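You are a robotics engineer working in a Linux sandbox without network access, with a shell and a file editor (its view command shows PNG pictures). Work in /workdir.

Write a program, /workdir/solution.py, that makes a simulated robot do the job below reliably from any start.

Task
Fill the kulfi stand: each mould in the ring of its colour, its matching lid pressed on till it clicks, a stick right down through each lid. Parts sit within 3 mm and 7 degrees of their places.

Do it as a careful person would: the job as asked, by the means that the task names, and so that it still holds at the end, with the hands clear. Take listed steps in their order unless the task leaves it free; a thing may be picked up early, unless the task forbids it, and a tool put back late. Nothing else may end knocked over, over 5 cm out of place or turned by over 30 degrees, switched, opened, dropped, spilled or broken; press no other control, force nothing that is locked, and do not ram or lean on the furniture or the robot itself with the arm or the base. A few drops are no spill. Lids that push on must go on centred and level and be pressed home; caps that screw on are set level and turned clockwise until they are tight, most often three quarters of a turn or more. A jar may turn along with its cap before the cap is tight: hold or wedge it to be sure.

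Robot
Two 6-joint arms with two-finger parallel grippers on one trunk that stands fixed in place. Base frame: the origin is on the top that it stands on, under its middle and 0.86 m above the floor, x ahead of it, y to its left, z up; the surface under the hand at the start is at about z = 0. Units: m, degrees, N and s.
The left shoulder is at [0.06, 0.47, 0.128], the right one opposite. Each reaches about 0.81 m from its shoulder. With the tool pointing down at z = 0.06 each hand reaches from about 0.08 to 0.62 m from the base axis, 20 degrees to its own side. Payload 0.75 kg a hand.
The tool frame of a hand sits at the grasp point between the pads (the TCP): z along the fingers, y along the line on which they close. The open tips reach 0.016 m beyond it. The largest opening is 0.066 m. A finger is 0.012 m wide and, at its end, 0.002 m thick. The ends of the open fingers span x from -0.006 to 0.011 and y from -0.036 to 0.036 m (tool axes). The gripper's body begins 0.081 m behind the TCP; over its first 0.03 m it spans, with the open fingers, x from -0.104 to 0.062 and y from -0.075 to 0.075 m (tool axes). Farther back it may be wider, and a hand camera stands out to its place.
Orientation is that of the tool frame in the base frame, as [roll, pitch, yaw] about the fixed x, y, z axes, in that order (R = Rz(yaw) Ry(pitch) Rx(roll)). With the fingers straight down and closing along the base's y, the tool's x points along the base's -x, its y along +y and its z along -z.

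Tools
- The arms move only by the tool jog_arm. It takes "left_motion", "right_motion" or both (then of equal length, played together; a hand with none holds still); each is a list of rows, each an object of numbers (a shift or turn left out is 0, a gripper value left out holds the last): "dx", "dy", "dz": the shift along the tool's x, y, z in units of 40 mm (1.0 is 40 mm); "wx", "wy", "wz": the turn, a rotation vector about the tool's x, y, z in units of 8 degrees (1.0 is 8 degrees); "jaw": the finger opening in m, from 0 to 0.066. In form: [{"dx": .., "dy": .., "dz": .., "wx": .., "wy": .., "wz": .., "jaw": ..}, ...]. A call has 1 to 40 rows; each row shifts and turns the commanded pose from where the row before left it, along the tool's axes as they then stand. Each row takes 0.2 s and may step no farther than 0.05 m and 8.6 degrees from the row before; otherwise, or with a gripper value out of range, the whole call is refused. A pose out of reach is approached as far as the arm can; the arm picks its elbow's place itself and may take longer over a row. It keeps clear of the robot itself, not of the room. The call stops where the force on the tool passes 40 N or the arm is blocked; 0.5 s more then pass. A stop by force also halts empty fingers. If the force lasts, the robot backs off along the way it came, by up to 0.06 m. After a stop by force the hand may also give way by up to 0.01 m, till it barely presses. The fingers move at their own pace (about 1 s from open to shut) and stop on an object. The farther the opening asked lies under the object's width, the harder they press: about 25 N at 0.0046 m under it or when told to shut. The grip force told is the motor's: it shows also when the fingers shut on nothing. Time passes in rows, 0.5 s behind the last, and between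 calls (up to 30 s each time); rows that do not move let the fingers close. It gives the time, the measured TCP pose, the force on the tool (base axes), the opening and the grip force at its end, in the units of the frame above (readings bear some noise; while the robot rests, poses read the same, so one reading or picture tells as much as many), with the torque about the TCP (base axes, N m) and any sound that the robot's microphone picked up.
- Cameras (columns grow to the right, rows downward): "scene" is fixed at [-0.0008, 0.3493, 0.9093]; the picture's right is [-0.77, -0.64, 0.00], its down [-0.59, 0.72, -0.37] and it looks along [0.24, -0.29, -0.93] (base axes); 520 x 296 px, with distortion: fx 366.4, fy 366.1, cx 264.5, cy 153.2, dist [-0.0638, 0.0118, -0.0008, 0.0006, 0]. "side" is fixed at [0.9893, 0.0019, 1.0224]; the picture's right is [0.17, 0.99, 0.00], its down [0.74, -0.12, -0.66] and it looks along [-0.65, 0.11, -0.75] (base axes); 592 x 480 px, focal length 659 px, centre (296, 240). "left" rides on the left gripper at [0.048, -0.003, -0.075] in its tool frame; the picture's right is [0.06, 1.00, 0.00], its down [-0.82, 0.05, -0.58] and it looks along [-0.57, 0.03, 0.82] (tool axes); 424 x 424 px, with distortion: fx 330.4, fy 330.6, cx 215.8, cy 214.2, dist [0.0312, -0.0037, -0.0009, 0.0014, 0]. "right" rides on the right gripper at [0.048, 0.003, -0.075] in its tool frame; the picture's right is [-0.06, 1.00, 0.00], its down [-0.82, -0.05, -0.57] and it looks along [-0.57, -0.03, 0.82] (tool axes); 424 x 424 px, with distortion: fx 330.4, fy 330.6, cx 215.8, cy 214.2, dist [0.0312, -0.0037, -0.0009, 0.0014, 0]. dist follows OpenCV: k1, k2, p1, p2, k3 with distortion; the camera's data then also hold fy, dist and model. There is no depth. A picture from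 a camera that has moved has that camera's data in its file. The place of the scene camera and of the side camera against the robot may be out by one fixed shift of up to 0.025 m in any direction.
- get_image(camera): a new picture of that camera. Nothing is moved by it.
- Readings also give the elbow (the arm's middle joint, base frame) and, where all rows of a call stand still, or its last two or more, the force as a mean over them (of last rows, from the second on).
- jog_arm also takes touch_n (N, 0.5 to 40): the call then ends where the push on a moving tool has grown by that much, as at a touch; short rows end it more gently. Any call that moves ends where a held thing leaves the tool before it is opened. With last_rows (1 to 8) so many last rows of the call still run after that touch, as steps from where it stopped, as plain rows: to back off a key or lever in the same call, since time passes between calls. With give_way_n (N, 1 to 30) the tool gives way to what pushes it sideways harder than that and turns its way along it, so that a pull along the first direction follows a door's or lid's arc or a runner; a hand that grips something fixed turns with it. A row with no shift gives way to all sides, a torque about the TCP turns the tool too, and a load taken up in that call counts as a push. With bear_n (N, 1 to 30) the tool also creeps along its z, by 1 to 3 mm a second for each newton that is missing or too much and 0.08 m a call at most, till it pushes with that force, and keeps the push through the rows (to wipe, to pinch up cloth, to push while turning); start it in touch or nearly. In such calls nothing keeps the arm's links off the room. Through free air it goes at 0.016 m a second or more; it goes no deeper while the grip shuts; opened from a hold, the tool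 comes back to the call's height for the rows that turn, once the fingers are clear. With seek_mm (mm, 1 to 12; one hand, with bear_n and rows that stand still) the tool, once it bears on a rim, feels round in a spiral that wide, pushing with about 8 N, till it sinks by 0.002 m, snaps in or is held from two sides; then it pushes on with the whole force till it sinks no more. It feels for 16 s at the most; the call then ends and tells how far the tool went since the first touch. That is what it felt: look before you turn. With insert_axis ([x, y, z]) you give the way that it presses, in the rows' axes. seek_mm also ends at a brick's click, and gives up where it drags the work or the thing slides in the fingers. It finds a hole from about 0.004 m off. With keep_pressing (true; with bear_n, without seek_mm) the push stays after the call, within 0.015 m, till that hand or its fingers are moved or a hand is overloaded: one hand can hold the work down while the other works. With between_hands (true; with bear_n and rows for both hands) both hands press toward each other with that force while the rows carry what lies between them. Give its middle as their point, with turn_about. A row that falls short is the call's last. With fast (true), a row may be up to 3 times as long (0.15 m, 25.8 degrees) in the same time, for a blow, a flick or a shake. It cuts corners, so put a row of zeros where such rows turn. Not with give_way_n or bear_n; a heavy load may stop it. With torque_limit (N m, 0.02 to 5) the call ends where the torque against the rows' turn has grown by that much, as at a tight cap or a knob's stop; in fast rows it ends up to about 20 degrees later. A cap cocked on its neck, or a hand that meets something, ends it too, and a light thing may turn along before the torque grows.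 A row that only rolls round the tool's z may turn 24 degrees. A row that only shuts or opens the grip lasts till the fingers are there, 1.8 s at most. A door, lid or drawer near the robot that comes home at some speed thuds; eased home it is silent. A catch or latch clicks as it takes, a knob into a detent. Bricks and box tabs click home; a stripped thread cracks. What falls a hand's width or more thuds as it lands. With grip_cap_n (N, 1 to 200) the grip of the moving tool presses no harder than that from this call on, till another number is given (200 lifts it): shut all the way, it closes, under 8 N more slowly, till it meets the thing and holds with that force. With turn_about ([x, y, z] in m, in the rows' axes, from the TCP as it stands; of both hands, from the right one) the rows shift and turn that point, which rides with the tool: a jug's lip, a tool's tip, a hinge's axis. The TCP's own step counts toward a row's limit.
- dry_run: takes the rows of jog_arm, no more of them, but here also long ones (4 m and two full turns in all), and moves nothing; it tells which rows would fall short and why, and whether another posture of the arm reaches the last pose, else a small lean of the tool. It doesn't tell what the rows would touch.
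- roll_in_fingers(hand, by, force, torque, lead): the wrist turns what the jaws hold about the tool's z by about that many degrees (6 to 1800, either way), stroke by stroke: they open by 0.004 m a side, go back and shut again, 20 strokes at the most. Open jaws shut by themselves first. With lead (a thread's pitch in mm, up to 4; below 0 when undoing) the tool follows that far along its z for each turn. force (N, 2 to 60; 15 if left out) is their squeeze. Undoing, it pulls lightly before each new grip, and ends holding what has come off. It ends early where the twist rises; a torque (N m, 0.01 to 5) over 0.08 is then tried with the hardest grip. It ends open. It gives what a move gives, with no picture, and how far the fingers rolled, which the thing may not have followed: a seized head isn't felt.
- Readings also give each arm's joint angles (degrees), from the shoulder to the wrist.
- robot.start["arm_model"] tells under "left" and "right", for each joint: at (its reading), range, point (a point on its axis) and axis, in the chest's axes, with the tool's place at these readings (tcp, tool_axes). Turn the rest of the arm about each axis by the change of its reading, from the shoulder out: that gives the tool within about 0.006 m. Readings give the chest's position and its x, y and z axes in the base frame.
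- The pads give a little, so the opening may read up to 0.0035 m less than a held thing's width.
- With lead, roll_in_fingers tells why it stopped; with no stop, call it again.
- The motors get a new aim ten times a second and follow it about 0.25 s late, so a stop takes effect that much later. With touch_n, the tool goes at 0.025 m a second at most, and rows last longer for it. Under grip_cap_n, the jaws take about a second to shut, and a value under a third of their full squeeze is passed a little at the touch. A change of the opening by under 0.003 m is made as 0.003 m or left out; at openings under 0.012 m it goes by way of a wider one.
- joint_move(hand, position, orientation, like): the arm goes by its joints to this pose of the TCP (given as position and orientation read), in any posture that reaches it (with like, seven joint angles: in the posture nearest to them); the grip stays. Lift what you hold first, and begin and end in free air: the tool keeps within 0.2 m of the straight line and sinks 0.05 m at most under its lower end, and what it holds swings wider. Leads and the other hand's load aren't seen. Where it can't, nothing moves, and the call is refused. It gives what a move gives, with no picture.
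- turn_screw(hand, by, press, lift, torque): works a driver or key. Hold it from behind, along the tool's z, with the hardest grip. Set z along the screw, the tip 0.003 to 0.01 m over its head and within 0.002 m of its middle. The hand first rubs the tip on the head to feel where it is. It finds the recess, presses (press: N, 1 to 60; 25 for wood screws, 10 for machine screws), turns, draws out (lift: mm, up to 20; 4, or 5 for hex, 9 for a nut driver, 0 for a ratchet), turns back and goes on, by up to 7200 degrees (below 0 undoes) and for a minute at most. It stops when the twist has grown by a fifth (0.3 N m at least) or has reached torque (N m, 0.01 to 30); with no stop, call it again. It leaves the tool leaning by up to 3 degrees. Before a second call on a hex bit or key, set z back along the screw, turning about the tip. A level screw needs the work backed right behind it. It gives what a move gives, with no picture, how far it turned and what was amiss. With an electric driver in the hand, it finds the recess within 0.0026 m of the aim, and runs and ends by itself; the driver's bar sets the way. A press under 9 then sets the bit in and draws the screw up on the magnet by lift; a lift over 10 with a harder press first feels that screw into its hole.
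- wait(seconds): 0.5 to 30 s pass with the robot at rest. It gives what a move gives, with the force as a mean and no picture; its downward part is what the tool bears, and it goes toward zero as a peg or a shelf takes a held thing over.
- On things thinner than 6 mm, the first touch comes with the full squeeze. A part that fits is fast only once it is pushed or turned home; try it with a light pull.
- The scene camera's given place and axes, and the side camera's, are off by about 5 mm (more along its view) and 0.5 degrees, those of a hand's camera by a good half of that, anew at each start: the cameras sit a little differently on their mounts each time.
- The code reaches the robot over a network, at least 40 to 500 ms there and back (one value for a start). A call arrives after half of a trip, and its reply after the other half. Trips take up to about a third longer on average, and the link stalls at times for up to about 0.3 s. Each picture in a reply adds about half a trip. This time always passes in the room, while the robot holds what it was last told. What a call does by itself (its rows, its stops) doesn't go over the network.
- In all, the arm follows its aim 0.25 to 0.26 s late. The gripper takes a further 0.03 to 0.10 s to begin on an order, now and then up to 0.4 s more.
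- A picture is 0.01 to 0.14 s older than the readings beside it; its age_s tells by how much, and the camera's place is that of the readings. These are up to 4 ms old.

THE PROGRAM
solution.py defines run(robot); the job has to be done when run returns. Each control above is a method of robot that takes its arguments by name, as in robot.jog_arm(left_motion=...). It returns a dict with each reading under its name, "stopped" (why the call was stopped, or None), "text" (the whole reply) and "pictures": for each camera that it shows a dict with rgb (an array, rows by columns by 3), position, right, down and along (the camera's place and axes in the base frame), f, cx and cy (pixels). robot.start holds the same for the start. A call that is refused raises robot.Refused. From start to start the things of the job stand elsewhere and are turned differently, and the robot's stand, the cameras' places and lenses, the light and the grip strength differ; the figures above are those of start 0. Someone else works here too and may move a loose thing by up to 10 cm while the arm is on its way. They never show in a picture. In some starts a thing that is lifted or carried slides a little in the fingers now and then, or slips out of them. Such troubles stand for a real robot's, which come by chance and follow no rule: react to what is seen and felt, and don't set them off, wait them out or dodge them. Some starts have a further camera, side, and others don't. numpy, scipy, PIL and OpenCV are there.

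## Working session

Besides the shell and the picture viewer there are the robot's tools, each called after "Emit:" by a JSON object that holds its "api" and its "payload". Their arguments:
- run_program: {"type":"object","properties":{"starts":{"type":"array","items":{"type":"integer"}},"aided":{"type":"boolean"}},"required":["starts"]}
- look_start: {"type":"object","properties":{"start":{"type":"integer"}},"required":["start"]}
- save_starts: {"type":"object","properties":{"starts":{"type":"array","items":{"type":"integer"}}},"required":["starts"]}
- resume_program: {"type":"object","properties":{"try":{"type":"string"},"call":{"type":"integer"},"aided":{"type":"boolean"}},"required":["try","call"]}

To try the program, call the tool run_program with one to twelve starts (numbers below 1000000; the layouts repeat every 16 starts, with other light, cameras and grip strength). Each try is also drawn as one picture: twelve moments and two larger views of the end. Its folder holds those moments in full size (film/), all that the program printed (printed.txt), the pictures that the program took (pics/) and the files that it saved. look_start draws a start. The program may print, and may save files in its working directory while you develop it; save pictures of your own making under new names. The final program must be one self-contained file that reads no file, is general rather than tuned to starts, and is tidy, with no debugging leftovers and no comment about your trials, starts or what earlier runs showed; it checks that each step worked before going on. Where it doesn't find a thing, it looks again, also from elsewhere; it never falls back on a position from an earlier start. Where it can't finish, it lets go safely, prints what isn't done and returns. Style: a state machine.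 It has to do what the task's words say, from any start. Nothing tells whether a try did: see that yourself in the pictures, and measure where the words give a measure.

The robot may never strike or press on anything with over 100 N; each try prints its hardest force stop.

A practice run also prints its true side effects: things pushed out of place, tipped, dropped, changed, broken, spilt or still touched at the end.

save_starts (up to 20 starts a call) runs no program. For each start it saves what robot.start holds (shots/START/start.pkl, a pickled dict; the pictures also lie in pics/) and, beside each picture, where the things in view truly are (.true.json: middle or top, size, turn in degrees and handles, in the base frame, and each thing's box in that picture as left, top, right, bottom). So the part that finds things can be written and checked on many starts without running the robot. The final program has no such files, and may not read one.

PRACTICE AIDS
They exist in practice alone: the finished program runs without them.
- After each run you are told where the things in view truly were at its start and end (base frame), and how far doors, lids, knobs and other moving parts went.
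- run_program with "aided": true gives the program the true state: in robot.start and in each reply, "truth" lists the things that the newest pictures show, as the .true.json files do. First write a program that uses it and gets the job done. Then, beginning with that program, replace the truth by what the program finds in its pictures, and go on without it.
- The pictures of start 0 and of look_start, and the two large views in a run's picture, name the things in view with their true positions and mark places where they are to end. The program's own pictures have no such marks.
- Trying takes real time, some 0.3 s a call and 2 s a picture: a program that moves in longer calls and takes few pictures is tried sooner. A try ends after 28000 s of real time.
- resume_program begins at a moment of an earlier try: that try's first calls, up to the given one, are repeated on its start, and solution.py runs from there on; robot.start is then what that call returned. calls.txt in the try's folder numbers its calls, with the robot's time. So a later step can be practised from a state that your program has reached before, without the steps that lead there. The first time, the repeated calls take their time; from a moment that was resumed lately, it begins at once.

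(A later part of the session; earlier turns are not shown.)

```bash
cd /workdir && cat src/c_hand.py src/d_plan.py
```

```text
# ----------------------------------------------------------------------------------------- hand

OPEN = 0.066
GRIP_POINT, TIP_Z = np.array([0.003, 0.0, 0.005]), 0.0155      # the pads' middle and the fingertips, in the tool frame
PLAY = np.radians([0.13, 0.6, 0.42, 0.1, 0.17, 0.12])  # how far friction holds each joint behind its aim
SAG = np.radians([0.0, 0.72, 0.45, 0.0, 0.0, 0.0])     # how far the arm's weight pulls it off its aim
STIFFNESS = np.array([100, 250, 260, 40, 100, 40])     # of the joints, in N m per radian

# How a held part is sought, round by round: swung about the pads, and slid along the tool's x and z.
SLIPS = (((0, -4, 4), [(0, 0)]),
         ((-8, 8, -13, 13, -19, 19), [(0, 0)]),
         ((0, -8, 8), [(0, -0.006), (0, 0.006), (-0.005, 0), (0.005, 0)]),
         ((*range(26, 95, 8), *range(-26, -95, -8)), [(0, 0)]))


class Setback(Exception):
    """A step did not work out."""


def finger_pieces(gap):
    """Each finger as the corners of a convex body, in the tool frame."""
    corners = [(x, y, TIP_Z) for x in (-0.003, 0.0095) for y in (0.0, 0.003)]
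    corners += [(x, y, -0.055) for x in (-0.016, 0.030) for y in (0.0, 0.016)]
    return [(np.array(corners) + [0, gap / 2, 0]) * [1, side, 1] for side in (1, -1)]


def row(start, end):
    """The row of a call that leads from one pose to another."""
    step = start.inverse() @ end
    values = np.append(step.p / 0.04, np.degrees(to_rotvec(step.R)) / 8)
    return dict(zip(("dx", "dy", "dz", "wx", "wy", "wz"), values.tolist()))


class Hand:
    """One arm with its gripper and camera. Poses are true ones, corrected by the calibration."""

    def __init__(self, robot, side):
        self.robot, self.side, self.chain = robot, side, Chain(side)
        self.errors = np.zeros(13)    # joint zeros (6), camera shift (3) and turn (3), height
        self.clicks = 0
        self.take(robot.start)
        self.way = np.zeros(6)        # the direction in which each joint last moved
        self.aimed = self.led(self.joints)
        picture = robot.start["pictures"][side]
        self.mount = self.chain.forward(self.joints).inverse() @ camera_pose(picture)
        self.gains = grey_gains(picture["rgb"])

    def take(self, reply):
        read = Pose(np.array(reply[f"{self.side}_position"], float),
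                    Rotation.from_euler("xyz", reply[f"{self.side}_orientation"], degrees=True).as_matrix())
        told = np.radians(np.delete(reply[f"{self.side}_joint angles"], 2))
        exact = self.chain.inverse(read, told)
        self.joints = exact if exact is not None and np.abs(exact - told).max() < 0.02 else told
        self.gap = reply[f"{self.side}_finger_gap"]
        self.force = np.array(reply[f"{self.side}_ft_force"], float)
        self.clicks += any(sound in str(reply.get("heard")) for sound in ("snap", "click"))
        self.stopped = reply.get("stopped")

    def pose_at(self, joints):
        return self.chain.forward(joints + self.errors[:6]).shifted(self.errors[12] * UP)

    def camera_at(self, joints):
        return self.pose_at(joints) @ Pose(self.errors[6:9], from_rotvec(self.errors[9:12])) @ self.mount

    def joints_for(self, pose, near=None):
        joints = self.chain.inverse(pose.shifted(-self.errors[12] * UP), near)
        return None if joints is None else joints - self.errors[:6]

    def raised(self, joints, height):
        """This posture lifted: straight up where the arm reaches that, else about the shoulder."""
        pose = self.pose_at(joints)
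        lifted = self.joints_for(pose.shifted(height * UP), joints)
        if Chain.allows(lifted) and np.abs(lifted - joints).max() < 0.9:
            return lifted
        return joints - [0, height / max(flat_distance(pose.p, self.chain.shoulder), 0.3), 0, 0, 0, 0]

    @property
    def pose(self):
        return self.pose_at(self.joints)

    def sees(self, held):
        """Does the camera show the foot of a part that is held like this, clear of the rest of it?"""
        foot, top = self.mount.inverse().apply([held.foot, held.at(held.height)])
        apart = angle_between(foot, top) > {"mould": 13, "lid": 0, "stick": 13}[held.kind]
        return apart and np.abs(foot[:2]).max() < 0.58 * foot[2]

    def look(self):
        """A view from the hand's camera, with the fingers blanked out."""
        picture = self.robot.get_image(camera=self.side)["pictures"][self.side]
        joints = self.chain.inverse(camera_pose(picture) @ self.mount.inverse(), self.joints)
        if joints is not None and np.abs(joints - self.joints).max() < 0.03:
            self.joints = joints
        view = View(picture, self.camera_at(self.joints), self.gains)
        view.joints = self.joints
        view.hidden = grown(view.silhouette([self.pose.apply(piece) for piece in finger_pieces(self.gap)]), 7)
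        return view

    def fit_held(self, view, held, clutter):
        """Find how a part lies in the fingers now. It may have slid, and it may have swung about the pads."""
        pads, best, best_merit = self.pose @ Pose(GRIP_POINT, np.eye(3)), None, 0.55
        for swings, slides in SLIPS:
            for swing, (x, z) in product(swings, slides):
                guess = held.turned(GRIP_POINT, rot_y(np.radians(swing))).shifted([x, 0, z]).carried(self.pose)
                fit = fit_part([view], guess, (0.0015, 0.0008, 0.002), (1.5, 3, 1.5), (16, 10, 6, 3, 2), clutter, pads)
                merit = fit.quality * min(fit.seen / 0.3, 1) - 0.05 * any((swing, x, z)) - 0.001 * abs(swing)
                if merit > best_merit:
                    best, best_merit = fit.part.carried(self.pose.inverse()), merit
            if best_merit > 0.87:
                break
        return best

    def rows(self, path, jaw=None):
        """The rows of a call that lead the commanded pose through these joint angles."""
        poses = [self.chain.forward(self.aimed)]
        for joints in path:
            start, end = poses[-1], self.chain.forward(joints)
            whole = start.inverse() @ end
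            count = int(max(np.linalg.norm(whole.p) / 0.048, np.linalg.norm(to_rotvec(whole.R)) / 0.145)) + 1
            poses += [start.blend(end, (k + 1) / count) for k in range(count)]
        rows = list(map(row, poses, poses[1:]))
        if jaw is not None:
            rows[0]["jaw"] = float(np.clip(jaw, 0, OPEN))
        return rows

    def follow(self, path, jaw=None, **options):
        """Command these joint angles one after the other."""
        rows = self.rows(path, jaw)
        for first in range(0, len(rows), 40):
            self.take(self.robot.jog_arm(**{f"{self.side}_motion": rows[first:first + 40]}, **options))
            if self.stopped:
                self.aimed = self.joints
                raise Setback(self.stopped)
        self.aimed = path[-1]

    def line_path(self, target, step):
        """Joint angles along a straight line, eased at its ends."""
        origin, path = self.pose, [self.joints]
        turn = np.degrees(np.linalg.norm(to_rotvec(origin.R.T @ target.R)))
        for share in ease(int(1.4 * max(np.linalg.norm(target.p - origin.p) / step, turn / 6)) + 1):
            path.append(self.joints_for(origin.blend(target, share), path[-1]))
            if path[-1] is None:
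                raise Setback("out of reach")
        return path[1:]

    def reaches(self, target):
        """Does the robot's own check allow this pose?"""
        joints = self.joints_for(target)
        path = joint_path([self.joints, self.raised(joints, 0.08), joints], 45)
        poses = [self.chain.forward(q) for q in [self.aimed, *path]]
        reply = self.robot.dry_run(**{f"{self.side}_motion": list(map(row, poses, poses[1:]))})
        short_rows = reply.get(f"{self.side} hand would fall short", "").split(" (")[0]
        return not short_rows.endswith(f" {len(poses) - 1}")

    def led(self, joints):
        """The aim that brings the arm to this posture in spite of its friction and weight."""
        reach = flat_distance(backed_off(self.chain.forward(joints), TOOL_LENGTH).p, self.chain.shoulder)
        return joints + (self.way * PLAY - SAG) * [1, reach / 0.35, 1, 1, 1, 1]

    def glide(self, path, jaw=None, **options):
        """Follow a path through free air. The command is never told, so it is learnt from where the arm ends."""
        aims, before = [], self.joints
        for joints in path:
            moves = np.abs(joints - before) > 0.001
            self.way, before = np.where(moves, np.sign(joints - before), self.way), np.where(moves, joints, before)
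            aims.append(self.led(joints))
        self.follow(aims, jaw, **options)
        if np.linalg.norm(self.pose.p - self.pose_at(path[-1]).p) > 0.02:
            self.aimed = self.joints
            raise Setback("the arm fell short")
        self.aimed = self.aimed + 0.35 * (self.joints - path[-1])

    def line(self, target, step=0.03, jaw=None, **options):
        self.glide(self.line_path(target, step), jaw, **options)

    def rise(self, height):
        """Go up, straight as far as the arm reaches that."""
        if Chain.allows(self.joints_for(self.pose.shifted(height * UP), self.joints)):
            self.line(self.pose.shifted(height * UP), 0.012)
        else:
            self.glide(joint_path([self.joints, self.raised(self.joints, height)], 3))

    def settle(self, target, point, tolerance):
        """Come down to a pose; anew, as long as the joints' friction leaves this point of the tool beside its place."""
        for attempt in range(4):
            if attempt:
                self.line(target.shifted(0.006 * UP), 0.01)
            self.line(target, 0.006, touch_n=10)
            if flat_distance(self.pose.apply(point), target.apply(point)) < tolerance:
                return

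    def lower(self, target, force):
        """Go to a pose, unless the tool meets this force on the way. Gives by how much it stayed above."""
        try:
            self.line(target, 0.005, touch_n=force)
            if self.pose.p[2] > target.p[2] + 0.0025 and self.force[2] < force / 2:
                self.line(target, 0.005, touch_n=force)
        except Setback:
            if not self.stopped or "left the tool" in self.stopped:
                raise
        return self.pose.p[2] - target.p[2]

    def push(self, rest, force):
        """From the joint angles at which the tool touches, push straight down with about this force."""
        height = self.chain.forward(rest).p[2]
        levers = np.array([self.chain.forward(rest + 1e-4 * e).p[2] - height for e in np.eye(6)]) / 1e-4
        self.follow([rest - force * levers / STIFFNESS] * 2)

    def jaws(self, gap, force=None):
        self.follow([self.aimed], gap, **({} if force is None else {"grip_cap_n": force}))

    def let_go(self, gap):
        """Take the load off the tool, so that it stays where it is, and open the fingers."""
        self.way = np.zeros(6)
        self.follow([self.led(self.joints)])
        self.jaws(gap)


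def ease(count):
    return (1 - np.cos(np.pi * np.arange(1, count + 1) / count)) / 2


def joint_path(stops, step=6.5):
    """Joint angles along a line through these postures, eased at its ends and at most `step` degrees apart."""
    legs = np.degrees(np.abs(np.diff(stops, axis=0)) * [1.6, 1.8, 1.4, 1, 1, 1]).max(1)
    run = np.append(0, np.cumsum(legs + 1e-6))
    marks = run[-1] * ease(int(np.pi / 2 * run[-1] / step) + 2)
    return list(np.column_stack([np.interp(marks, run, angles) for angles in np.transpose(stops)]))


class Calibration:
    """Finds the arm's joint zeros, its camera's seat and the stand's place from views of the rings."""

    SPREAD = np.array([0.012, 0.012, 0.012, 0.035, 0.035, 0.035] + [0.003] * 3 + [0.006] * 3
                      + [0.003, 0.05, 0.05, 0.2])

    def __init__(self, hand, stand):
        self.hand, self.stand, self.views = hand, stand, []
        self.first = np.append(stand.centre[:2], np.radians(stand.heading))
        self.x = np.zeros(16)

    def adopt(self, x):
        self.hand.errors = x[:13] * self.SPREAD[:13]
        x0, y0, heading = self.first + x[13:] * self.SPREAD[13:]
        self.stand.centre, self.stand.heading = np.array([x0, y0, RING_TOP]), np.degrees(heading)
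        for view, _ in self.views:
            view.camera = self.hand.camera_at(view.joints)

    def misses(self, x):
        self.adopt(x)
        return np.concatenate([((view.project(self.stand.pose.apply(m[:, :3])) - m[:, 3:5]) * m[:, 5:]).sum(1)
                               for view, m in self.views])

    def solve(self, scale):
        self.x = least_squares(lambda x: np.append(self.misses(x) * 0.5, x), self.x, loss="soft_l1", f_scale=scale).x
        self.adopt(self.x)

    def add(self, view):
        """Take one more view into account. Gives whether it showed enough of the rings."""
        found = {colour: find_ring(view, colour, self.stand.ring(colour).foot, 0.03) for colour in COLOURS}
        centres = [np.concatenate([self.stand.local(colour), view.project(place), normal])
                   for colour, place in found.items() if place is not None for normal in np.eye(2)]
        if len(centres) < 4:
            return False
        self.views.append((view, np.array(centres * 10)))
        self.solve(3.0)
        for reach in (6, 3):
            self.views[-1] = (view, np.vstack([ring_marks(view, self.stand, colour, reach) for colour in COLOURS]))
            self.solve(0.5)
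        return True


# ------------------------------------------------------------------------------------- planning

def box_points(*spans):
    """Points on the faces of a box that has these spans along x, y and z."""
    grid = np.stack(np.meshgrid(*[np.linspace(a, b, int((b - a) / 0.016) + 2) for a, b in spans]), -1).reshape(-1, 3)
    return grid[np.any((grid == grid.min(0)) | (grid == grid.max(0)), axis=1)]


def finger_points(gap):
    return np.vstack([piece[:4] + share * (piece[4:] - piece[:4])
                      for piece in finger_pieces(gap) for share in np.linspace(0, 1.35, 12)])


def outside(excess):
    """The signed distance from a body, given by how far a point exceeds each of its bounds."""
    return np.linalg.norm(np.maximum(excess, 0), axis=0) + np.minimum(np.max(excess, axis=0), 0)


HAND_BODY = np.vstack([box_points((-0.035, 0.035), (-0.075, 0.075), (-0.111, -0.081)),     # the fingers' rail
                       box_points((-0.104, 0.062), (-0.03, 0.03), (-0.125, -0.081)),       # bracket and camera
                       box_points((-0.035, 0.035), (-0.035, 0.035), (-0.24, -0.125))])     # wrist
SIGHT = unit([-0.48, 0.0, 0.88])       # in the tool frame: the line from the camera that the fingers leave free
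BACK_OFF, HOVER = 0.07, 0.025


@dataclass(frozen=True)
class Handling:
    """How a kind of part is taken: where along it, how wide and how hard, and what opening shows a hold."""
    heights: tuple      # the first for putting it in place, the others only for moving it to a better spot
    opening: float
    force: float
    hold: tuple
    lift: float

    @property
    def height(self):
        return self.heights[0]

    def holds(self, gap):
        return self.hold[0] < gap < self.hold[1]


HANDLING = {"mould": Handling((0.066, 0.045, 0.03, 0.018), OPEN, 22, (0.027, 0.046), 0.05),
            "lid": Handling((0.016,), 0.036, 22, (0.010, 0.018), 0.04),
            "stick": Handling((0.096,), 0.036, 22, (0.009, 0.016), 0.055)}


class Area:
    """The work area around the stand. Anything may stand beyond it, so the arm stays inside."""

    def __init__(self, stand):
        across = toward(stand.heading - 90)
        self.pose = Pose(stand.centre * [1, 1, 0], rot_z(np.radians(stand.heading - 90 * np.sign(across[0]))))
        self.far, self.wide = 0.225, 0.38

    def local(self, points):
        return self.pose.inverse().apply(points)

    def holds(self, place, level):
        """Can a part rest there: on the top within reach of the work, or else on the stand?"""
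        x, y, _ = self.local(place)
        if level > BOARD_TOP:
            return abs(x) < STAND_SIZE[1] and abs(y) < STAND_SIZE[0] / 2 + 0.02
        return -0.4 < x < self.far + 0.05 and abs(y) < self.wide + 0.03

    def take_in(self, part):
        x, y, _ = self.local(part.middle)
        self.far, self.wide = max(self.far, x + 0.05), max(self.wide, abs(y) + 0.1)


class Planner:
    """Chooses poses and paths that the arm reaches with ease and that keep clear of all that is known."""

    def __init__(self, hand, area, parts, failed_grips=()):
        self.hand, self.area, self.failed_grips = hand, area, failed_grips
        shoulder = hand.chain.shoulder * [1, 1, 0]
        cones = [(shoulder, UP, 0.016, 0.11, 0.11), (shoulder, UP, 0.17, 0.07, 0.07),
                 (shoulder - [0.12, 0, 0], UP, 0.07, 0.07, 0.07),
                 (np.zeros(3), UP, 0.07, 0.055, 0.04), (np.zeros(3), unit([-0.25, 0, 1]), 0.9, 0.03, 0.03)]
        for part in parts:
            for piece in SHAPES[part.kind]:
                radii, heights = np.transpose(piece)
                ends = radii if len(piece) == 2 else [radii.max()] * 2
                cones.append((part.at(heights[0]), part.axis, heights[-1] - heights[0], *ends))
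        self.cones = [np.array(column) for column in zip(*cones)]

    def room(self, points):
        """How far the nearest of these points is from the robot's base and mast, the things and the area's bounds."""
        foot, axis, length, low, high = self.cones
        along = points @ axis.T - (foot * axis).sum(1)
        apart = (points ** 2).sum(1)[:, None] - 2 * points @ foot.T + (foot ** 2).sum(1) - along ** 2
        radial = np.sqrt(np.maximum(apart, 0)) - low - (high - low) * np.clip(along / length, 0, 1)
        x, y, z = self.area.local(points).T
        stand = [np.abs(x) - STAND_SIZE[1] / 2, np.abs(y) - STAND_SIZE[0] / 2, z - RING_TOP]
        return min(outside([radial, np.maximum(-along, along - length)]).min(), outside(stand).min(),
                   self.area.far - x.max(), self.area.wide - np.abs(y).max())

    def slack(self, joints, gap, held=None, free=False):
        """The room that the arm has in this posture; in `free` flight the fingers also keep off the top."""
        pose, chain = self.hand.pose_at(joints), self.hand.chain
        body, fingers = pose.apply(HAND_BODY), pose.apply(finger_points(gap))
        if held is not None:
            fingers = np.vstack([fingers, *held.carried(pose).pieces(10)])
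        upper = chain.elbow(joints) - chain.shoulder
        ahead = np.vstack([body[HAND_BODY[:, 2] > -0.13], fingers]) - chain.shoulder
        off_arm = np.linalg.norm(ahead - np.clip(ahead @ upper / (upper @ upper), 0, 1)[:, None] * upper, axis=1).min()
        wrist_out = flat_distance(backed_off(pose, TOOL_LENGTH).p, chain.shoulder)
        return min(self.room(body) - 0.006, body[:, 2].min() - BOARD_TOP - 0.006, self.room(fingers) + 0.003,
                   fingers[:, 2].min() - BOARD_TOP if free else 1.0,
                   off_arm - 0.05, self.off_base(pose) - 0.165, wrist_out - 0.05)

    def off_base(self, pose):
        return np.linalg.norm(backed_off(pose, 0.06).p - self.hand.chain.shoulder + 0.078 * UP)

    def easiest(self, options):
        """The cheapest of these (cost, pose) pairs. Near the arm's base, the robot is asked whether it gets there."""
        for cost, pose in sorted(options, key=lambda pair: pair[0]):
            if cost < np.inf and (self.off_base(pose) > 0.205 or self.hand.reaches(pose)):
                return cost, pose
        return np.inf, None

    def strain(self, poses, gap, held=None, free=False):
        """How awkward a run of poses is for the arm; infinite where it cannot take them."""
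        postures = [self.hand.joints_for(pose) for pose in poses]
        if not all(Chain.allows(q) and abs(q[4]) > 0.2 and q[4] * postures[0][4] > 0 for q in postures):
            return np.inf
        _, lift, elbow, roll, pitch, twist = np.degrees(postures).T
        cramp = np.maximum([-30 - lift, 45 - elbow, elbow - 150, 35 - np.abs(pitch)], 0)
        cost = (((cramp / 18) ** 2).sum(0) + (roll / 70) ** 2 + (twist / 250) ** 2).max()
        slack = min(self.slack(joints, gap, held, free) for joints in postures)
        outreach = max(self.area.local(pose.apply(HAND_BODY))[:, 0].max() for pose in poses) - self.area.far + 0.055
        return np.inf if slack < 0.004 else cost + 4 * max(1 - slack / 0.025, 0) ** 2 + (max(outreach, 0) / 0.013) ** 2

    def grip(self, part, lean, height=None, side=0):
        """The easiest pose that takes a part with the fingers at this angle to its axis, with its cost."""
        handling, found = HANDLING[part.kind], []
        for turn in range(0, 360, 15):
            grip = grip_pose(part, frame_about(part.axis) @ aim(turn, lean), height or handling.height, side)
            if grip is not None:
                poses = [grip, backed_off(grip), grip.shifted(handling.lift * UP)]
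                failures = sum(np.linalg.norm(other.p - grip.p) < 0.015 and np.trace(other.R.T @ grip.R) > 2.92
                               for other in self.failed_grips)
                found.append((self.strain(poses, handling.opening) + (grip.R[2, 1] / 0.3) ** 2 + 6 * failures, grip))
        return self.easiest(found)

    def release(self, held, goal, rise):
        """The easiest pose that sets a held part down as `goal`, coming from `rise` above, with its cost."""
        upright, opening = turn_onto(held.axis, UP), HANDLING[held.kind].opening
        poses = [pose_for(held, goal, frame_about(goal.axis) @ rot_z(np.radians(turn)) @ upright)
                 for turn in range(0, 360, 15)]
        return self.easiest((self.strain([pose, pose.shifted(rise * UP), backed_off(pose, 0.04)], opening)
                             + (pose.R[2, 1] / 0.3) ** 2 + (tips_under_board(pose, opening) / 0.003) ** 2, pose)
                            for pose in poses if pose.R[2, 2] < 0.05)

    def transfer(self, part, goal, rise, leans=range(-100, 101, 5)):
        """The grip that best serves to bring a part to its seat, with its cost; no grip if there is none."""
        best = (np.inf, None)
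        for lean in sorted(leans, key=abs):
            cost = (lean / 40) ** 2
            if cost > best[0]:
                break
            strain, grip = self.grip(part, lean)
            if grip is not None:
                held = part.carried(grip.inverse())
                blind = goal.sunk > 0 and not self.hand.sees(held)
                cost += strain + self.release(held, goal, rise)[0] + blind * (20 if part.kind == "stick" else 8)
                best = min(best, (cost, grip), key=lambda pair: pair[0])
        return best

    def errand(self, part, seat, rise):
        """A grip for a part; and, where no grip serves its seat well, a spot to lay it down on for a second grip."""
        cost, grip = self.transfer(part, seat, rise)
        if cost > (10 if part.kind == "mould" else 16):
            lying = part.kind == "stick" or part.kind == "mould" and part.tilt > 45
            spots = [(self.transfer(spot, seat, rise, (0, -35, 35, -55, 55, -65, 65))[0], spot)
                     for spot in self.spots(part) if (spot.tilt > 45) == lying]
            for side in (0,) if grip else (0, 1, -1):
                if relay := self.relay(part, side, sorted(spots, key=lambda pair: pair[0]), min(1.5 * cost, 60)):
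                    return relay
        if grip is None:
            raise Setback(f"the {part.name} cannot be reached")
        return grip, None

    def relay(self, part, side, spots, most):
        """The best grip and spot for laying a part down anew; each spot comes with the cost of going on from it."""
        handling, best = HANDLING[part.kind], None
        level = spots[0][1].tilt if spots else 0
        grips = [(strain + 40 * abs(height - handling.height) + ((abs(lean) - level) / 30) ** 2, grip)
                 for height in handling.heights for lean in range(-150, 151, 10)
                 for strain, grip in [self.grip(part, lean, height, side)]]
        for (strain, grip), (onward, spot) in product(sorted(grips, key=lambda pair: pair[0])[:24], spots):
            if strain + onward < most:
                cost = strain + onward + self.release(part.carried(grip.inverse()), spot, HOVER)[0]
                if cost < most:
                    most, best = cost, (grip, spot)
        return best

    def spots(self, part):
        """The ways in which a part can be left just over the roomiest places on the board."""
        places = [self.area.pose.apply([x, y, BOARD_TOP + 0.0015])
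                  for x in (-0.095, 0.095) for y in np.arange(-0.15, 0.2, 0.05)]
        places = sorted((place for place in places if flat_distance(place, self.hand.chain.shoulder) > 0.21),
                        key=lambda place: 0.05 * place[0] - min(self.room(place[None] + 0.02 * UP), 0.06))
        ways = [way for way in attitudes(part.kind, part.colour) if way.tilt < 135][::2 if part.kind == "stick" else 1]
        spots = [way.shifted(place - way.middle * [1, 1, 0]) for place in places[:3] for way in ways]
        return [spot for spot in spots if self.room(np.vstack(spot.pieces(10))) > 0.01]

    def refuge(self, held):
        """The spot on which a held part is most easily left. A stick is stood on its point only as a last resort."""
        def cost(spot):
            return self.release(held, spot, HOVER)[0] + (1 if spot.tilt > 45 else 30 * (spot.kind == "stick"))

        spot = min(self.spots(held), key=cost, default=None)
        if spot is None or cost(spot) == np.inf:
            raise Setback(f"there is no place to leave the {held.name}")
        return spot

    def viewpoint(self, point, distance, heading, slant, held=None):
        """A pose from which the camera sees a point, looking about this way and this far off the vertical."""
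        best = (np.inf, None)
        options = [((swing / 35) ** 2 + (tip / 14) ** 2 + ((scale - 1) / 0.15) ** 2, swing, tip, scale)
                   for swing in range(-180, 180, 15) for tip in range(-20, 31, 10) for scale in (0.85, 1, 1.2)]
        for cost, swing, tip, scale in sorted(options):
            if cost > best[0]:
                break
            R = aim(heading + swing, slant + tip - angle_between(SIGHT, UP))
            pose = Pose(point - R @ (self.hand.mount.p + scale * distance * SIGHT), R)
            best = min(best, (cost + self.strain([pose], OPEN, held, free=True), pose), key=lambda pair: pair[0])
        return best[1]

    def route(self, target, gap, held=None):
        """The lowest path to a pose that has as much room as its two ends allow."""
        start, end = self.hand.joints, self.hand.joints_for(target)
        if end is None:
            raise Setback("out of reach")
        wanted = min(0.022, *(self.slack(joints, gap, held, free=True) - 0.002 for joints in (start, end)))
        best = (-np.inf, None)
        for height in (0.0, 0.03, 0.06, 0.1, 0.15, 0.2):
            top = max(self.hand.pose.p[2], target.p[2]) + height - 0.03
            stops = [self.hand.raised(joints, max(top - self.hand.pose_at(joints).p[2], height / 2))
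                     for joints in (start, end)]
            path = joint_path([start, *stops, end] if height else [start, end])
            slack = min(self.slack(joints, gap, held, free=True) for joints in path)
            best = max(best, (slack, path), key=lambda pair: pair[0])
            if slack >= wanted:
                break
        if best[0] < min(wanted, 0.003):
            raise Setback("no free way")
        return best[1]


def backed_off(pose, distance=BACK_OFF):
    return pose.shifted(-distance * pose.R[:, 2])


def pose_for(held, goal, R):
    """The tool pose, turned as nearly like R as may be, that puts a held part where `goal` is."""
    R = turn_onto(R @ held.axis, goal.axis) @ R
    return Pose(goal.foot - R @ held.foot, R)


def fingertips(pose, gap):
    return pose.apply(np.vstack([piece[:4] for piece in finger_pieces(gap)]))


def tips_under_board(pose, gap):
    """By how much a pose has to be raised for the fingertips to keep clear of the board."""
    return max(BOARD_TOP + 0.002 - fingertips(pose, gap)[:, 2].min(), 0.0)


def grip_pose(part, R, height, side):
    """The pose with this rotation that takes a part at this height, the fingertips just clear of what is under them.

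    Where room is scarce, `side` (1 or -1) has one finger come down close beside the part.
    """
    if R[2, 2] > -0.5:
        return None
    opening = HANDLING[part.kind].opening
    height -= 0.006 * (part.kind == "mould") * np.linalg.norm(np.cross(R[:, 2], part.axis))
    aside = side * (opening / 2 - part.radius(height) - 0.002)
    pose = Pose(part.at(height) - R @ (GRIP_POINT + [0, aside, 0]), R)
    tips = fingertips(pose, opening)
    if part.kind == "lid":
        over_disc = ((tips - part.at(LID_DISC)) @ part.axis).min()
        return pose.shifted((0.001 - over_disc) * part.axis) if R[:, 2] @ part.axis < -0.41 else None
    lift = max(part.bottom + 0.002 - tips[:, 2].min(), 0.0) if part.tilt > 45 else 0.0
    return pose.shifted(lift * UP) if lift < 0.008 else None
```

```bash
cd /workdir && cat src/a_base.py && cat dev/hooks.py dev/inject.py
```

```text
"""Fill the kulfi stand: moulds into their rings, lids pressed on, sticks through the lids.

One arm does the job. It first calibrates itself and its hand camera on the stand's rings; then a
state machine takes part after part: look, grip, see how it is held, put in place, look again.
Lengths are in metres; headings and leans are in degrees, joint angles in radians.
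"""
from collections import Counter
from contextlib import suppress
from dataclasses import dataclass, replace
from enum import Enum, auto
from itertools import product

import cv2
import numpy as np
from scipy.ndimage import map_coordinates
from scipy.optimize import least_squares
from scipy.spatial.transform import Rotation

# ---------------------------------------------------------------------------------------- parts

COLOURS = ("blue", "green", "yellow", "red")
BOARD_TOP = 0.008
RING_TOP, RING_DEPTH, RING_OUTER, RING_INNER, RING_PITCH = 0.055, 0.0054, 0.028, 0.0194, 0.068
MOULD_HEIGHT, MOULD_FOOT, MOULD_MOUTH = 0.075, 0.0152, 0.02205
LID_RADIUS, LID_DISC, LID_HEIGHT, BOSS_RADIUS = 0.02535, 0.0113, 0.023, 0.0075
BORE_RADIUS, BORE_TOP = 0.00265, 0.0209
SHAFT_RADIUS, POINT_LENGTH, SHAFT_LENGTH, KNOB_RADIUS, STICK_LENGTH = 0.0025, 0.005, 0.079, 0.007, 0.108
STAND_SIZE = np.array([0.284, 0.068, RING_TOP])
MOULD_DEPTH, LID_DEPTH, STICK_DEPTH = 0.0375, 0.009, 0.0805     # how far each goes into or over what takes it
HOLDER_DEPTH = 0.04                                             # how deep the sticks stand in their holder

# Each shape is a list of convex pieces, each given by (radius, height) along the axis.
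SHAPES = {
    "mould": [[(MOULD_FOOT, 0.0), (MOULD_MOUTH, MOULD_HEIGHT)]],
    "lid": [[(LID_RADIUS, 0.0), (LID_RADIUS, LID_DISC)], [(BOSS_RADIUS, LID_DISC), (BOSS_RADIUS, LID_HEIGHT)]],
    "stick": [[(0.0006, 0.0), (SHAFT_RADIUS, POINT_LENGTH), (SHAFT_RADIUS, SHAFT_LENGTH)],
              [(0.004, SHAFT_LENGTH), (KNOB_RADIUS, 0.083), (KNOB_RADIUS, 0.104), (0.004, STICK_LENGTH)]],
    "ring": [[(RING_OUTER, 0.0)]],
    "holder": [[(0.035, 0.0), (0.035, HOLDER_DEPTH)]],
}

# Hue, its tolerance (degrees) and the least saturation of each material.
HUES = {"red": (2, 12, 0.5), "yellow": (52, 12, 0.55), "green": (127, 22, 0.38), "blue": (219, 13, 0.38),
        "wood": (35, 10, 0.28)}

UP = np.array([0.0, 0.0, 1.0])


# ------------------------------------------------------------------------------------- geometry

def unit(v):
    return np.asarray(v, float) / np.linalg.norm(v)


def rot_x(a):
    c, s = np.cos(a), np.sin(a)
    return np.array([[1, 0, 0], [0, c, -s], [0, s, c]])


def rot_y(a):
    c, s = np.cos(a), np.sin(a)
    return np.array([[c, 0, s], [0, 1, 0], [-s, 0, c]])


def rot_z(a):
    c, s = np.cos(a), np.sin(a)
    return np.array([[c, -s, 0], [s, c, 0], [0, 0, 1]])


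def from_rotvec(w):
    return cv2.Rodrigues(np.asarray(w, float))[0]


def to_rotvec(R):
    return Rotation.from_matrix(R).as_rotvec()


def angle_between(a, b):
    return np.degrees(np.arccos(np.clip(unit(a) @ unit(b), -1, 1)))


def turn_onto(a, b):
    """The least rotation that takes direction a onto direction b."""
    normal = np.cross(a, b)
    return from_rotvec(normal / max(np.linalg.norm(normal), 1e-12) * np.radians(angle_between(a, b)))


def wrap(degrees):
    return (degrees + 180) % 360 - 180


def heading_of(v):
    return np.degrees(np.arctan2(v[1], v[0]))


def toward(heading):
    return np.array([np.cos(np.radians(heading)), np.sin(np.radians(heading)), 0.0])


def flat_distance(a, b):
    return float(np.hypot(a[0] - b[0], a[1] - b[1]))


def aim(heading, lean=0.0):
    """Tool rotation with the fingers down, leaning toward a heading, and the jaws closing level."""
    return rot_z(np.radians(heading)) @ rot_y(-np.radians(lean)) @ np.diag([-1.0, 1.0, -1.0])


def frame_about(axis):
    """A rotation whose z is this axis and whose y is level."""
    return rot_z(np.arctan2(axis[1], axis[0])) @ rot_y(np.arctan2(np.hypot(axis[0], axis[1]), axis[2]))


def circle(radius, height, n=64):
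    t = np.arange(n) * 2 * np.pi / n
    return np.column_stack([radius * np.cos(t), radius * np.sin(t), np.full(n, height)])


@dataclass
class Pose:
    p: np.ndarray
    R: np.ndarray

    def __matmul__(self, other):
        return Pose(self.p + self.R @ other.p, self.R @ other.R)

    def inverse(self):
        return Pose(-self.R.T @ self.p, self.R.T)

    def apply(self, points):
        return self.p + np.asarray(points) @ self.R.T

    def shifted(self, shift):
        return Pose(self.p + shift, self.R)

    def blend(self, other, share):
        return Pose(self.p + share * (other.p - self.p), self.R @ from_rotvec(share * to_rotvec(self.R.T @ other.R)))


@dataclass(eq=False)
class Part:
    """A round thing: the middle of its foot, the direction of its axis, and how much of it is sunk from sight."""
    kind: str
    colour: str
    foot: np.ndarray
    axis: np.ndarray
    sunk: float = 0.0

    @property
    def name(self):
        return self.kind if self.colour == "wood" else f"{self.colour} {self.kind}"

    @property
    def height(self):
        return SHAPES[self.kind][-1][-1][1]

    @property
    def middle(self):
        return self.at(self.height / 2)

    @property
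    def tilt(self):
        return angle_between(self.axis, UP)

    def at(self, height):
        return self.foot + height * self.axis

    def radius(self, height):
        return max(np.interp(height, *np.transpose(piece)[::-1], 0, 0) for piece in SHAPES[self.kind])

    def carried(self, pose):
        return replace(self, foot=pose.apply(self.foot), axis=pose.R @ self.axis)

    def shifted(self, shift):
        return replace(self, foot=self.foot + shift)

    def turned(self, pivot, R):
        return self.carried(Pose(pivot - R @ pivot, R))

    def pieces(self, n=64):
        """Points on the rims of each convex piece, as far as it is not sunk."""
        body, pieces = Pose(self.foot, frame_about(self.axis)), []
        for piece in SHAPES[self.kind]:
            radii, heights = np.transpose(piece)
            if heights[-1] >= self.sunk:
                rims = [circle(np.interp(h, heights, radii), h, n) for h in np.maximum(heights, self.sunk)]
                pieces.append(body.apply(np.vstack(rims)))
        return pieces

    @property
    def bottom(self):
        return np.vstack(self.pieces(16))[:, 2].min()


# ----------------------------------------------------------------------------------- kinematics

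UPPER_ARM, FOREARM, TOOL_LENGTH = np.array([0.06, 0.0, 0.3]), 0.3, 0.2
FLANGE = np.array([[0.0, 0.0, 1.0], [0.0, 1.0, 0.0], [-1.0, 0.0, 0.0]])
JOINT_LOW = np.radians([-172, -101, 28, -170, -102, -170])
JOINT_HIGH = np.radians([172, 68, 175, 170, 123, 170])


class Chain:
    """One arm's six joints. The right arm is the mirror image of the left."""

    def __init__(self, side):
        self.sign = 1 if side == "left" else -1
        self.shoulder = np.array([0.06, 0.47 * self.sign, 0.128])

    def forward(self, q):
        upper = rot_z(-self.sign * q[0]) @ rot_y(q[1])
        fore = upper @ rot_y(q[2] - np.pi / 2)
        hand = fore @ rot_x(-self.sign * q[3]) @ rot_y(q[4]) @ rot_x(-self.sign * q[5])
        return Pose(self.shoulder + upper @ UPPER_ARM + FOREARM * fore[:, 0] + TOOL_LENGTH * hand[:, 0], hand @ FLANGE)

    def inverse(self, pose, near=None):
        """Joint angles for a pose, nearest to `near` or else with the forearm least rolled; None if out of reach."""
        wrist = pose.p - TOOL_LENGTH * pose.R[:, 2] - self.shoulder
        span, upper = np.linalg.norm(wrist), np.linalg.norm(UPPER_ARM)
        if not 0.02 < span < upper + FOREARM:
            return None
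        crook = np.arctan2(UPPER_ARM[0], UPPER_ARM[2])
        swing = np.arctan2(wrist[1], wrist[0])
        lift = (np.pi / 2 - crook - np.arcsin(wrist[2] / span)
                - np.arccos((upper ** 2 + span ** 2 - FOREARM ** 2) / (2 * upper * span)))
        elbow = np.pi + crook - np.arccos((upper ** 2 + FOREARM ** 2 - span ** 2) / (2 * upper * FOREARM))
        M = (rot_z(swing) @ rot_y(lift + elbow - np.pi / 2)).T @ pose.R @ FLANGE.T
        postures = [np.array([-self.sign * swing, lift, elbow, -self.sign * np.arctan2(s * M[1, 0], -s * M[2, 0]),
                              s * np.arccos(np.clip(M[0, 0], -1, 1)),
                              -self.sign * np.arctan2(s * M[0, 1], s * M[0, 2])]) for s in (1, -1)]
        return min(postures, key=lambda q: abs(q[3]) if near is None else np.abs(q - near)[3:].sum())

    @staticmethod
    def allows(q):
        return q is not None and bool(np.all(q > JOINT_LOW) and np.all(q < JOINT_HIGH))

    def elbow(self, q):
        return self.shoulder + rot_z(-self.sign * q[0]) @ rot_y(q[1]) @ UPPER_ARM




# ---- development hooks (never part of the final program)
import pickle as _pk, time as _tm, traceback as _tb
np.set_printoptions(linewidth=220, suppress=True, precision=1)
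class _Rec:
    def __init__(s, robot):
        s.r = robot; s.start = robot.start; s.Refused = robot.Refused; s.log = [('start', {}, robot.start)]; s.f = open('log.txt', 'w'); s.clock = 0
    def __getattr__(s, n):
        def call(**k):
            r = getattr(s.r, n)(**k); s.log.append((n, k, {a: b for a, b in r.items() if a != 'text'})); s.clock = r.get('clock', s.clock)
            ex = {a: b for a, b in r.items() if not a.startswith(('left_', 'right_', 'chest', 'clock', 'text', 'truth', 'pictures', 'left joints', 'right joints', 'taken', 'stops so far')) and b is not None}
            if ex: say('   #', n, ex)
            return r
        return call
RB = JOB = None
def say(*a):
    if RB: print(f'{len(RB.log)-1:3d} {RB.clock:4.0f}', *a, file=RB.f); RB.f.flush()
def _pr(p): return 'None' if p is None else f'{p.name} mid {p.middle*1000} ax {p.axis*57.3}'
def _true(p):
    r = next((r for n, k, r in RB.log[::-1] if n == 'get_image'), RB.start)
    name = {'mould': f'{p.colour} kulfi mould', 'lid': f'{p.colour} mould lid', 'stick': 'kulfi stick'}.get(p.kind)
    ts = [t for t in r.get('truth', []) if t['name'] == name]
    if not ts or JOB.stand is None: return ''
    G = Pose(JOB.stand.centre * [1, 1, 0], rot_z(np.radians((JOB.stand.heading + 45) % 90 - 45))) @ Pose(np.array([-0.32, -round(JOB.stand.centre[1] * 20) / 20, 0]), np.eye(3))
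    t = min(ts, key=lambda t: np.linalg.norm(G.apply(t['centre']) - p.middle))
    return f"| err {(p.middle - G.apply(t['centre']))*1000} tilt {p.tilt:.0f}/{t['tilt']}"
def _annotate(view, parts, tag, scale=2):
    im = cv2.resize(view.rgb[..., ::-1].astype(np.uint8), None, fx=scale, fy=scale, interpolation=cv2.INTER_CUBIC)
    for c in cv2.findContours(cv2.resize(view.hidden.astype(np.uint8), None, fx=scale, fy=scale), cv2.RETR_LIST, cv2.CHAIN_APPROX_NONE)[0]: cv2.drawContours(im, [c], 0, (90, 90, 90), 1)
    for p in parts:
        if p is None or ((p.middle - view.camera.p) @ view.camera.R[:, 2]) < 0.02: continue
        for q in view.project(view.outline(p)[0])[::2]: cv2.circle(im, tuple(np.round(((q + 0.5) * scale - 0.5) * 8).astype(int).tolist()), 8, (255, 255, 255), -1, cv2.LINE_AA, 3)
    cv2.putText(im, f'{view.n} {tag}', (8, 28), 0, 0.9, (0, 255, 255), 2)
    cv2.imwrite(f'a{view.n:03d}_{tag}.jpg', im)
_STATE = ['']; _VIEWS = []
def _wrap(cls, name, after):
    f = getattr(cls, name)
    def g(self, *a, **k):
        r = f(self, *a, **k); after(self, r, *a, **k); return r
    setattr(cls, name, g)
def _looked(h, v): v.n = len(RB.log) - 1; _VIEWS.append(v); del _VIEWS[:-12]
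_wrap(Hand, 'look', _looked)
def _pose(P):
    z = P.R[:, 2]; hd = heading_of(np.cross(P.R[:, 1], UP)); return f"{P.p*1000} hd {hd:.0f} ln {np.degrees(np.arctan2(z@toward(hd),-z[2])):.0f}"
def _moved(h, r, path, jaw=None, **o):
    if h is JOB.hand: say('     mv', len(path), _pose(h.pose), 'lead', (h.pose_at(h.aimed).p - h.pose.p) * 1000, 'F', h.force, 'gap %.1f' % (h.gap * 1000), 'q', np.degrees(h.joints).round().astype(int).tolist() if len(path) > 8 else '')
_wrap(Hand, 'follow', _moved)
_wrap(Hand, "lower", lambda h, r, target, *a, **k: say('    lowered: miss', (h.pose.p - target.p) * 1000, 'F', h.force))
_wrap(Hand, 'settle', lambda h, r, target, point, *a: say('    settled: miss', (h.pose.apply(point) - target.apply(point)) * 1000))
_wrap(Calibration, 'add', lambda c, r, v: say('    cal', r, 'err %.2f' % np.median(np.abs(c.misses(c.x))) if c.views else '', np.degrees(c.hand.errors[:6]), c.hand.errors[6:9] * 1000, 'z %.1f' % (c.hand.errors[12] * 1e3), c.stand.centre * 1000, '%.2f' % c.stand.heading))
_fit_part = fit_part; _FITS = []; _QUIET = []
_fit_held = Hand.fit_held
def _held(h, view, held, clutter):
    _QUIET.append(1); _FITS.clear(); r = _fit_held(h, view, held, clutter); _QUIET.clear()
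    p = None if r is None else r.carried(h.pose)
    f = max(_FITS, key=lambda f: f.quality) if r is None else min(_FITS, key=lambda f: np.linalg.norm(f.part.foot - p.foot))
    say('    held', _pr(p), 'lean %.1f' % np.degrees(np.arctan2(r.axis[0], -r.axis[2])) if r else '', 'slid', None if r is None else (r.at(HANDLING[r.kind].height) - JOB.gripped.at(HANDLING[r.kind].height)) * 1000, 'seen %.2f q %.2f n%d' % (f.seen, f.quality, len(_FITS)), _true(f.part))
    _annotate(view, [f.part], _STATE[0]); return r
Hand.fit_held = _held
def fit_part(views, guess, *a, **k):
    f = _fit_part(views, guess, *a, **k)
    _FITS.append(f)
    if len(views) == 1 and not _QUIET:
        say('    fit', _pr(f.part), 'moved', (f.part.middle - guess.middle) * 1000, 'seen %.2f q %.2f' % (f.seen, f.quality), _true(f.part)); _annotate(views[0], [f.part], _STATE[0])
    return f
def _still(j, r, view, part):
    say('    still', r, np.array(view.overlap(part, view.labels(part.colour))) * 100)
    if not r or _STATE[0] == 'take': _annotate(view, [part], _STATE[0])
_wrap(Job, 'still_there', _still)
def _state(name):
    f = getattr(Job, name)
    def g(self):
        _STATE[0] = name; t = _tm.process_time()
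        if name != 'choose': say(name.upper(), self.step, self.tries[self.step])
        r = f(self)
        if name == 'survey':
            for p in self.loose: say('  loose', _pr(p), _true(p))
            say('  seated', ' '.join(f'{c[0]}{k[0]}:%.1f/%+.1f/%.0f' % (*np.multiply(self.misfit(p, (k, c)), 1000), p.tilt) for (k, c), p in self.seated.items()), 'cpu %.1f' % (_tm.process_time() - t))
            for v in _VIEWS[-len(TOUR):]: _annotate(v, self.loose + list(self.seated.values()), 'survey')
        return r
    setattr(Job, name, g)
for _n in ('prepare', 'survey', 'choose', 'approach', 'take', 'carry', 'enter', 'set_down', 'check', 'press', 'recover', 'finish'): _state(_n)
_print = print
def print(*a, **k):
    _print(*a, **k)
    if 'file' not in k: say('!!!', *a)
def run(robot):
    global RB, JOB
    RB = _Rec(robot); JOB = Job(RB)
    try: JOB.run()
    except Exception: say(_tb.format_exc()); raise
    finally: _pk.dump(RB.log, open('log.pkl', 'wb'))

# ---- practice only: let one part of each kind fall while it is carried, to exercise the recovery
_rng = np.random.default_rng(); _DROP = {k: int(_rng.integers(0, 4)) for k in KINDS}; _SEEN = Counter()
_glide = Hand.glide
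def _glide_drop(h, path, jaw=None, **o):
    held = JOB.held if JOB else None
    if held is not None and _STATE[0] == 'carry' and len(path) > 8 and not JOB.spot:
        _SEEN[held.kind] += 1
        if _SEEN[held.kind] - 1 == _DROP[held.kind]:
            n = 1 + int(_rng.uniform(0, 0.8) * len(path))
            _glide(h, path[:n]); say('INJECT drop of', _pr(held.carried(h.pose)))
            h.jaws(h.gap + 0.008); h.jaws(0.0)
            raise Setback('the held thing left the tool')
    return _glide(h, path, jaw, **o)
Hand.glide = _glide_drop
```

```bash
cd /workdir && ls runs | tail -40 && cat runs/033_start57203/printed.txt && sed -n 330,520p runs/033_start57203/calls.txt | cut -c1-200
```

```text
022_start571
023_start103
024_start1008
024_start1025
024_start1044
024_start1061
024_start1078
024_start1096
024_start1113
024_start1132
024_start1150
024_start1167
024_start1170
024_start1187
025_start1025
026_start2007
026_start2026
026_start2043
026_start2061
031_start2061
031_start3011
031_start3015
031_start3023
031_start3048
032_start3015
032_start3048
033_start50007
033_start51210
033_start52411
033_start53613
033_start54800
033_start55009
033_start56114
033_start57203
033_start58308
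033_start59413
033_start60518
033_start61624
034_start57203
035_start57203
set_down: the stick does not go down
set_down: the stick does not go down
set_down: the stick does not go down
set_down: the stick does not go down
set_down: the stick does not go down
set_down: the stick does not go down
set_down: the stick does not go down
set_down: the stick does not go down
grip: something is in the way of the stick
grip: something is in the way of the stick
approach: the stick cannot be reached
approach: the stick cannot be reached
grip: something is in the way of the stick
grip: something is in the way of the stick
approach: the stick cannot be reached
approach: the stick cannot be reached
grip: something is in the way of the stick
grip: something is in the way of the stick
approach: the stick cannot be reached
approach: the stick cannot be reached
grip: something is in the way of the stick
grip: something is in the way of the stick
approach: the stick cannot be reached
grip: something is in the way of the stick
Not done: the stick at the blue ring, the stick at the yellow ring
330 590.1 s get_image
331 595.6 s jog_arm
332 595.8 s get_image
333 598.8 s jog_arm
334 599.0 s get_image
335 605.0 s jog_arm
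336 605.3 s get_image
337 609.4 s jog_arm
338 609.6 s get_image
339 614.7 s jog_arm
340 615.0 s get_image
341 617.9 s jog_arm
342 618.2 s get_image
343 621.3 s jog_arm
344 621.6 s get_image
345 626.1 s jog_arm
346 626.4 s get_image
347 628.6 s jog_arm
348 628.9 s get_image
349 631.0 s jog_arm
350 631.3 s get_image
351 633.4 s jog_arm
352 633.6 s get_image
353 648.6 s jog_arm
354 648.9 s get_image
355 650.6 s jog_arm
356 650.8 s get_image
357 652.2 s jog_arm
358 655.0 s jog_arm
359 657.0 s jog_arm
360 659.2 s jog_arm
361 664.5 s jog_arm
362 664.7 s get_image
363 666.4 s jog_arm
364 666.6 s get_image
365 668.0 s jog_arm
366 670.3 s jog_arm
367 670.5 s get_image
368 675.2 s jog_arm
369 678.1 s jog_arm
370 679.8 s jog_arm
371 680.1 s get_image
372 681.8 s jog_arm
373 682.0 s get_image
374 683.4 s jog_arm
375 685.5 s jog_arm
376 685.8 s get_image
377 690.5 s jog_arm
378 693.4 s jog_arm
379 694.8 s jog_arm
380 695.1 s get_image
381 696.7 s jog_arm
382 697.0 s get_image
383 698.4 s jog_arm
384 700.6 s jog_arm
385 700.9 s get_image
386 705.7 s jog_arm
387 708.7 s jog_arm
388 710.1 s jog_arm
389 710.3 s get_image
390 712.2 s jog_arm
391 712.5 s get_image
392 714.3 s jog_arm
393 715.3 s jog_arm
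394 716.6 s jog_arm
395 718.7 s jog_arm
396 719.0 s get_image
397 723.9 s jog_arm
398 726.8 s jog_arm
399 730.9 s jog_arm
400 731.1 s get_image
401 733.6 s jog_arm
402 734.6 s jog_arm
403 735.8 s jog_arm
404 737.4 s jog_arm
405 740.9 s jog_arm
406 741.1 s get_image
407 744.8 s jog_arm
408 745.1 s get_image
409 750.2 s jog_arm
410 750.5 s get_image
411 753.6 s jog_arm
412 753.9 s get_image
413 759.0 s jog_arm
414 759.2 s get_image
415 763.4 s jog_arm
416 763.6 s get_image
417 767.9 s jog_arm
418 768.2 s get_image
419 771.3 s jog_arm
420 771.5 s get_image
421 774.4 s jog_arm
422 774.7 s get_image
423 779.4 s jog_arm
424 779.6 s get_image
425 781.8 s jog_arm
426 782.0 s get_image
427 784.1 s jog_arm
428 784.4 s get_image
429 786.5 s jog_arm
430 786.7 s get_image
431 802.7 s jog_arm
432 802.9 s get_image
433 804.8 s jog_arm
434 805.0 s get_image
435 806.4 s jog_arm
436 808.9 s jog_arm
437 811.6 s jog_arm
438 813.8 s jog_arm
439 817.4 s jog_arm
440 817.7 s get_image
441 819.3 s jog_arm
442 819.6 s get_image
443 821.0 s jog_arm
444 823.0 s jog_arm
445 823.3 s get_image
446 828.0 s jog_arm
447 829.0 s jog_arm
448 830.2 s jog_arm
449 831.7 s jog_arm
450 834.3 s jog_arm
451 834.5 s get_image
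452 838.2 s jog_arm
453 838.4 s get_image
454 842.1 s jog_arm
455 842.4 s get_image
456 847.7 s jog_arm
457 847.9 s get_image
458 850.9 s jog_arm
459 851.1 s get_image
460 856.9 s jog_arm
461 857.1 s get_image
462 861.2 s jog_arm
463 861.5 s get_image
464 866.2 s jog_arm
465 866.4 s get_image
466 869.3 s jog_arm
467 869.6 s get_image
468 872.7 s jog_arm
469 873.0 s get_image
470 877.7 s jog_arm
471 877.9 s get_image
472 880.2 s jog_arm
473 880.5 s get_image
474 882.6 s jog_arm
475 882.8 s get_image
476 884.9 s jog_arm
477 885.2 s get_image
478 900.8 s jog_arm
479 901.0 s get_image
480 902.7 s jog_arm
481 903.0 s get_image
482 904.3 s jog_arm
483 906.3 s jog_arm
484 908.0 s jog_arm
485 909.7 s jog_arm
486 910.7 s jog_arm
487 912.0 s jog_arm
488 913.6 s jog_arm
489 915.6 s jog_arm
490 915.9 s get_image
491 924.7 s jog_arm
492 925.0 s get_image
493 928.7 s jog_arm
494 929.0 s get_image
495 934.5 s jog_arm
496 934.7 s get_image
497 937.6 s jog_arm
498 937.9 s get_image
499 943.8 s jog_arm
500 944.0 s get_image
501 948.1 s jog_arm
502 948.4 s get_image
503 953.5 s jog_arm
504 953.8 s get_image
505 956.7 s jog_arm
506 957.0 s get_image
507 960.1 s jog_arm
508 960.4 s get_image
509 964.9 s jog_arm
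510 965.2 s get_image
511 967.6 s jog_arm
512 967.8 s get_image
513 970.0 s jog_arm
514 970.2 s get_image
515 972.3 s jog_arm
516 972.6 s get_image
517 989.1 s jog_arm
518 989.4 s get_image
519 991.1 s jog_arm
520 991.3 s get_image
```

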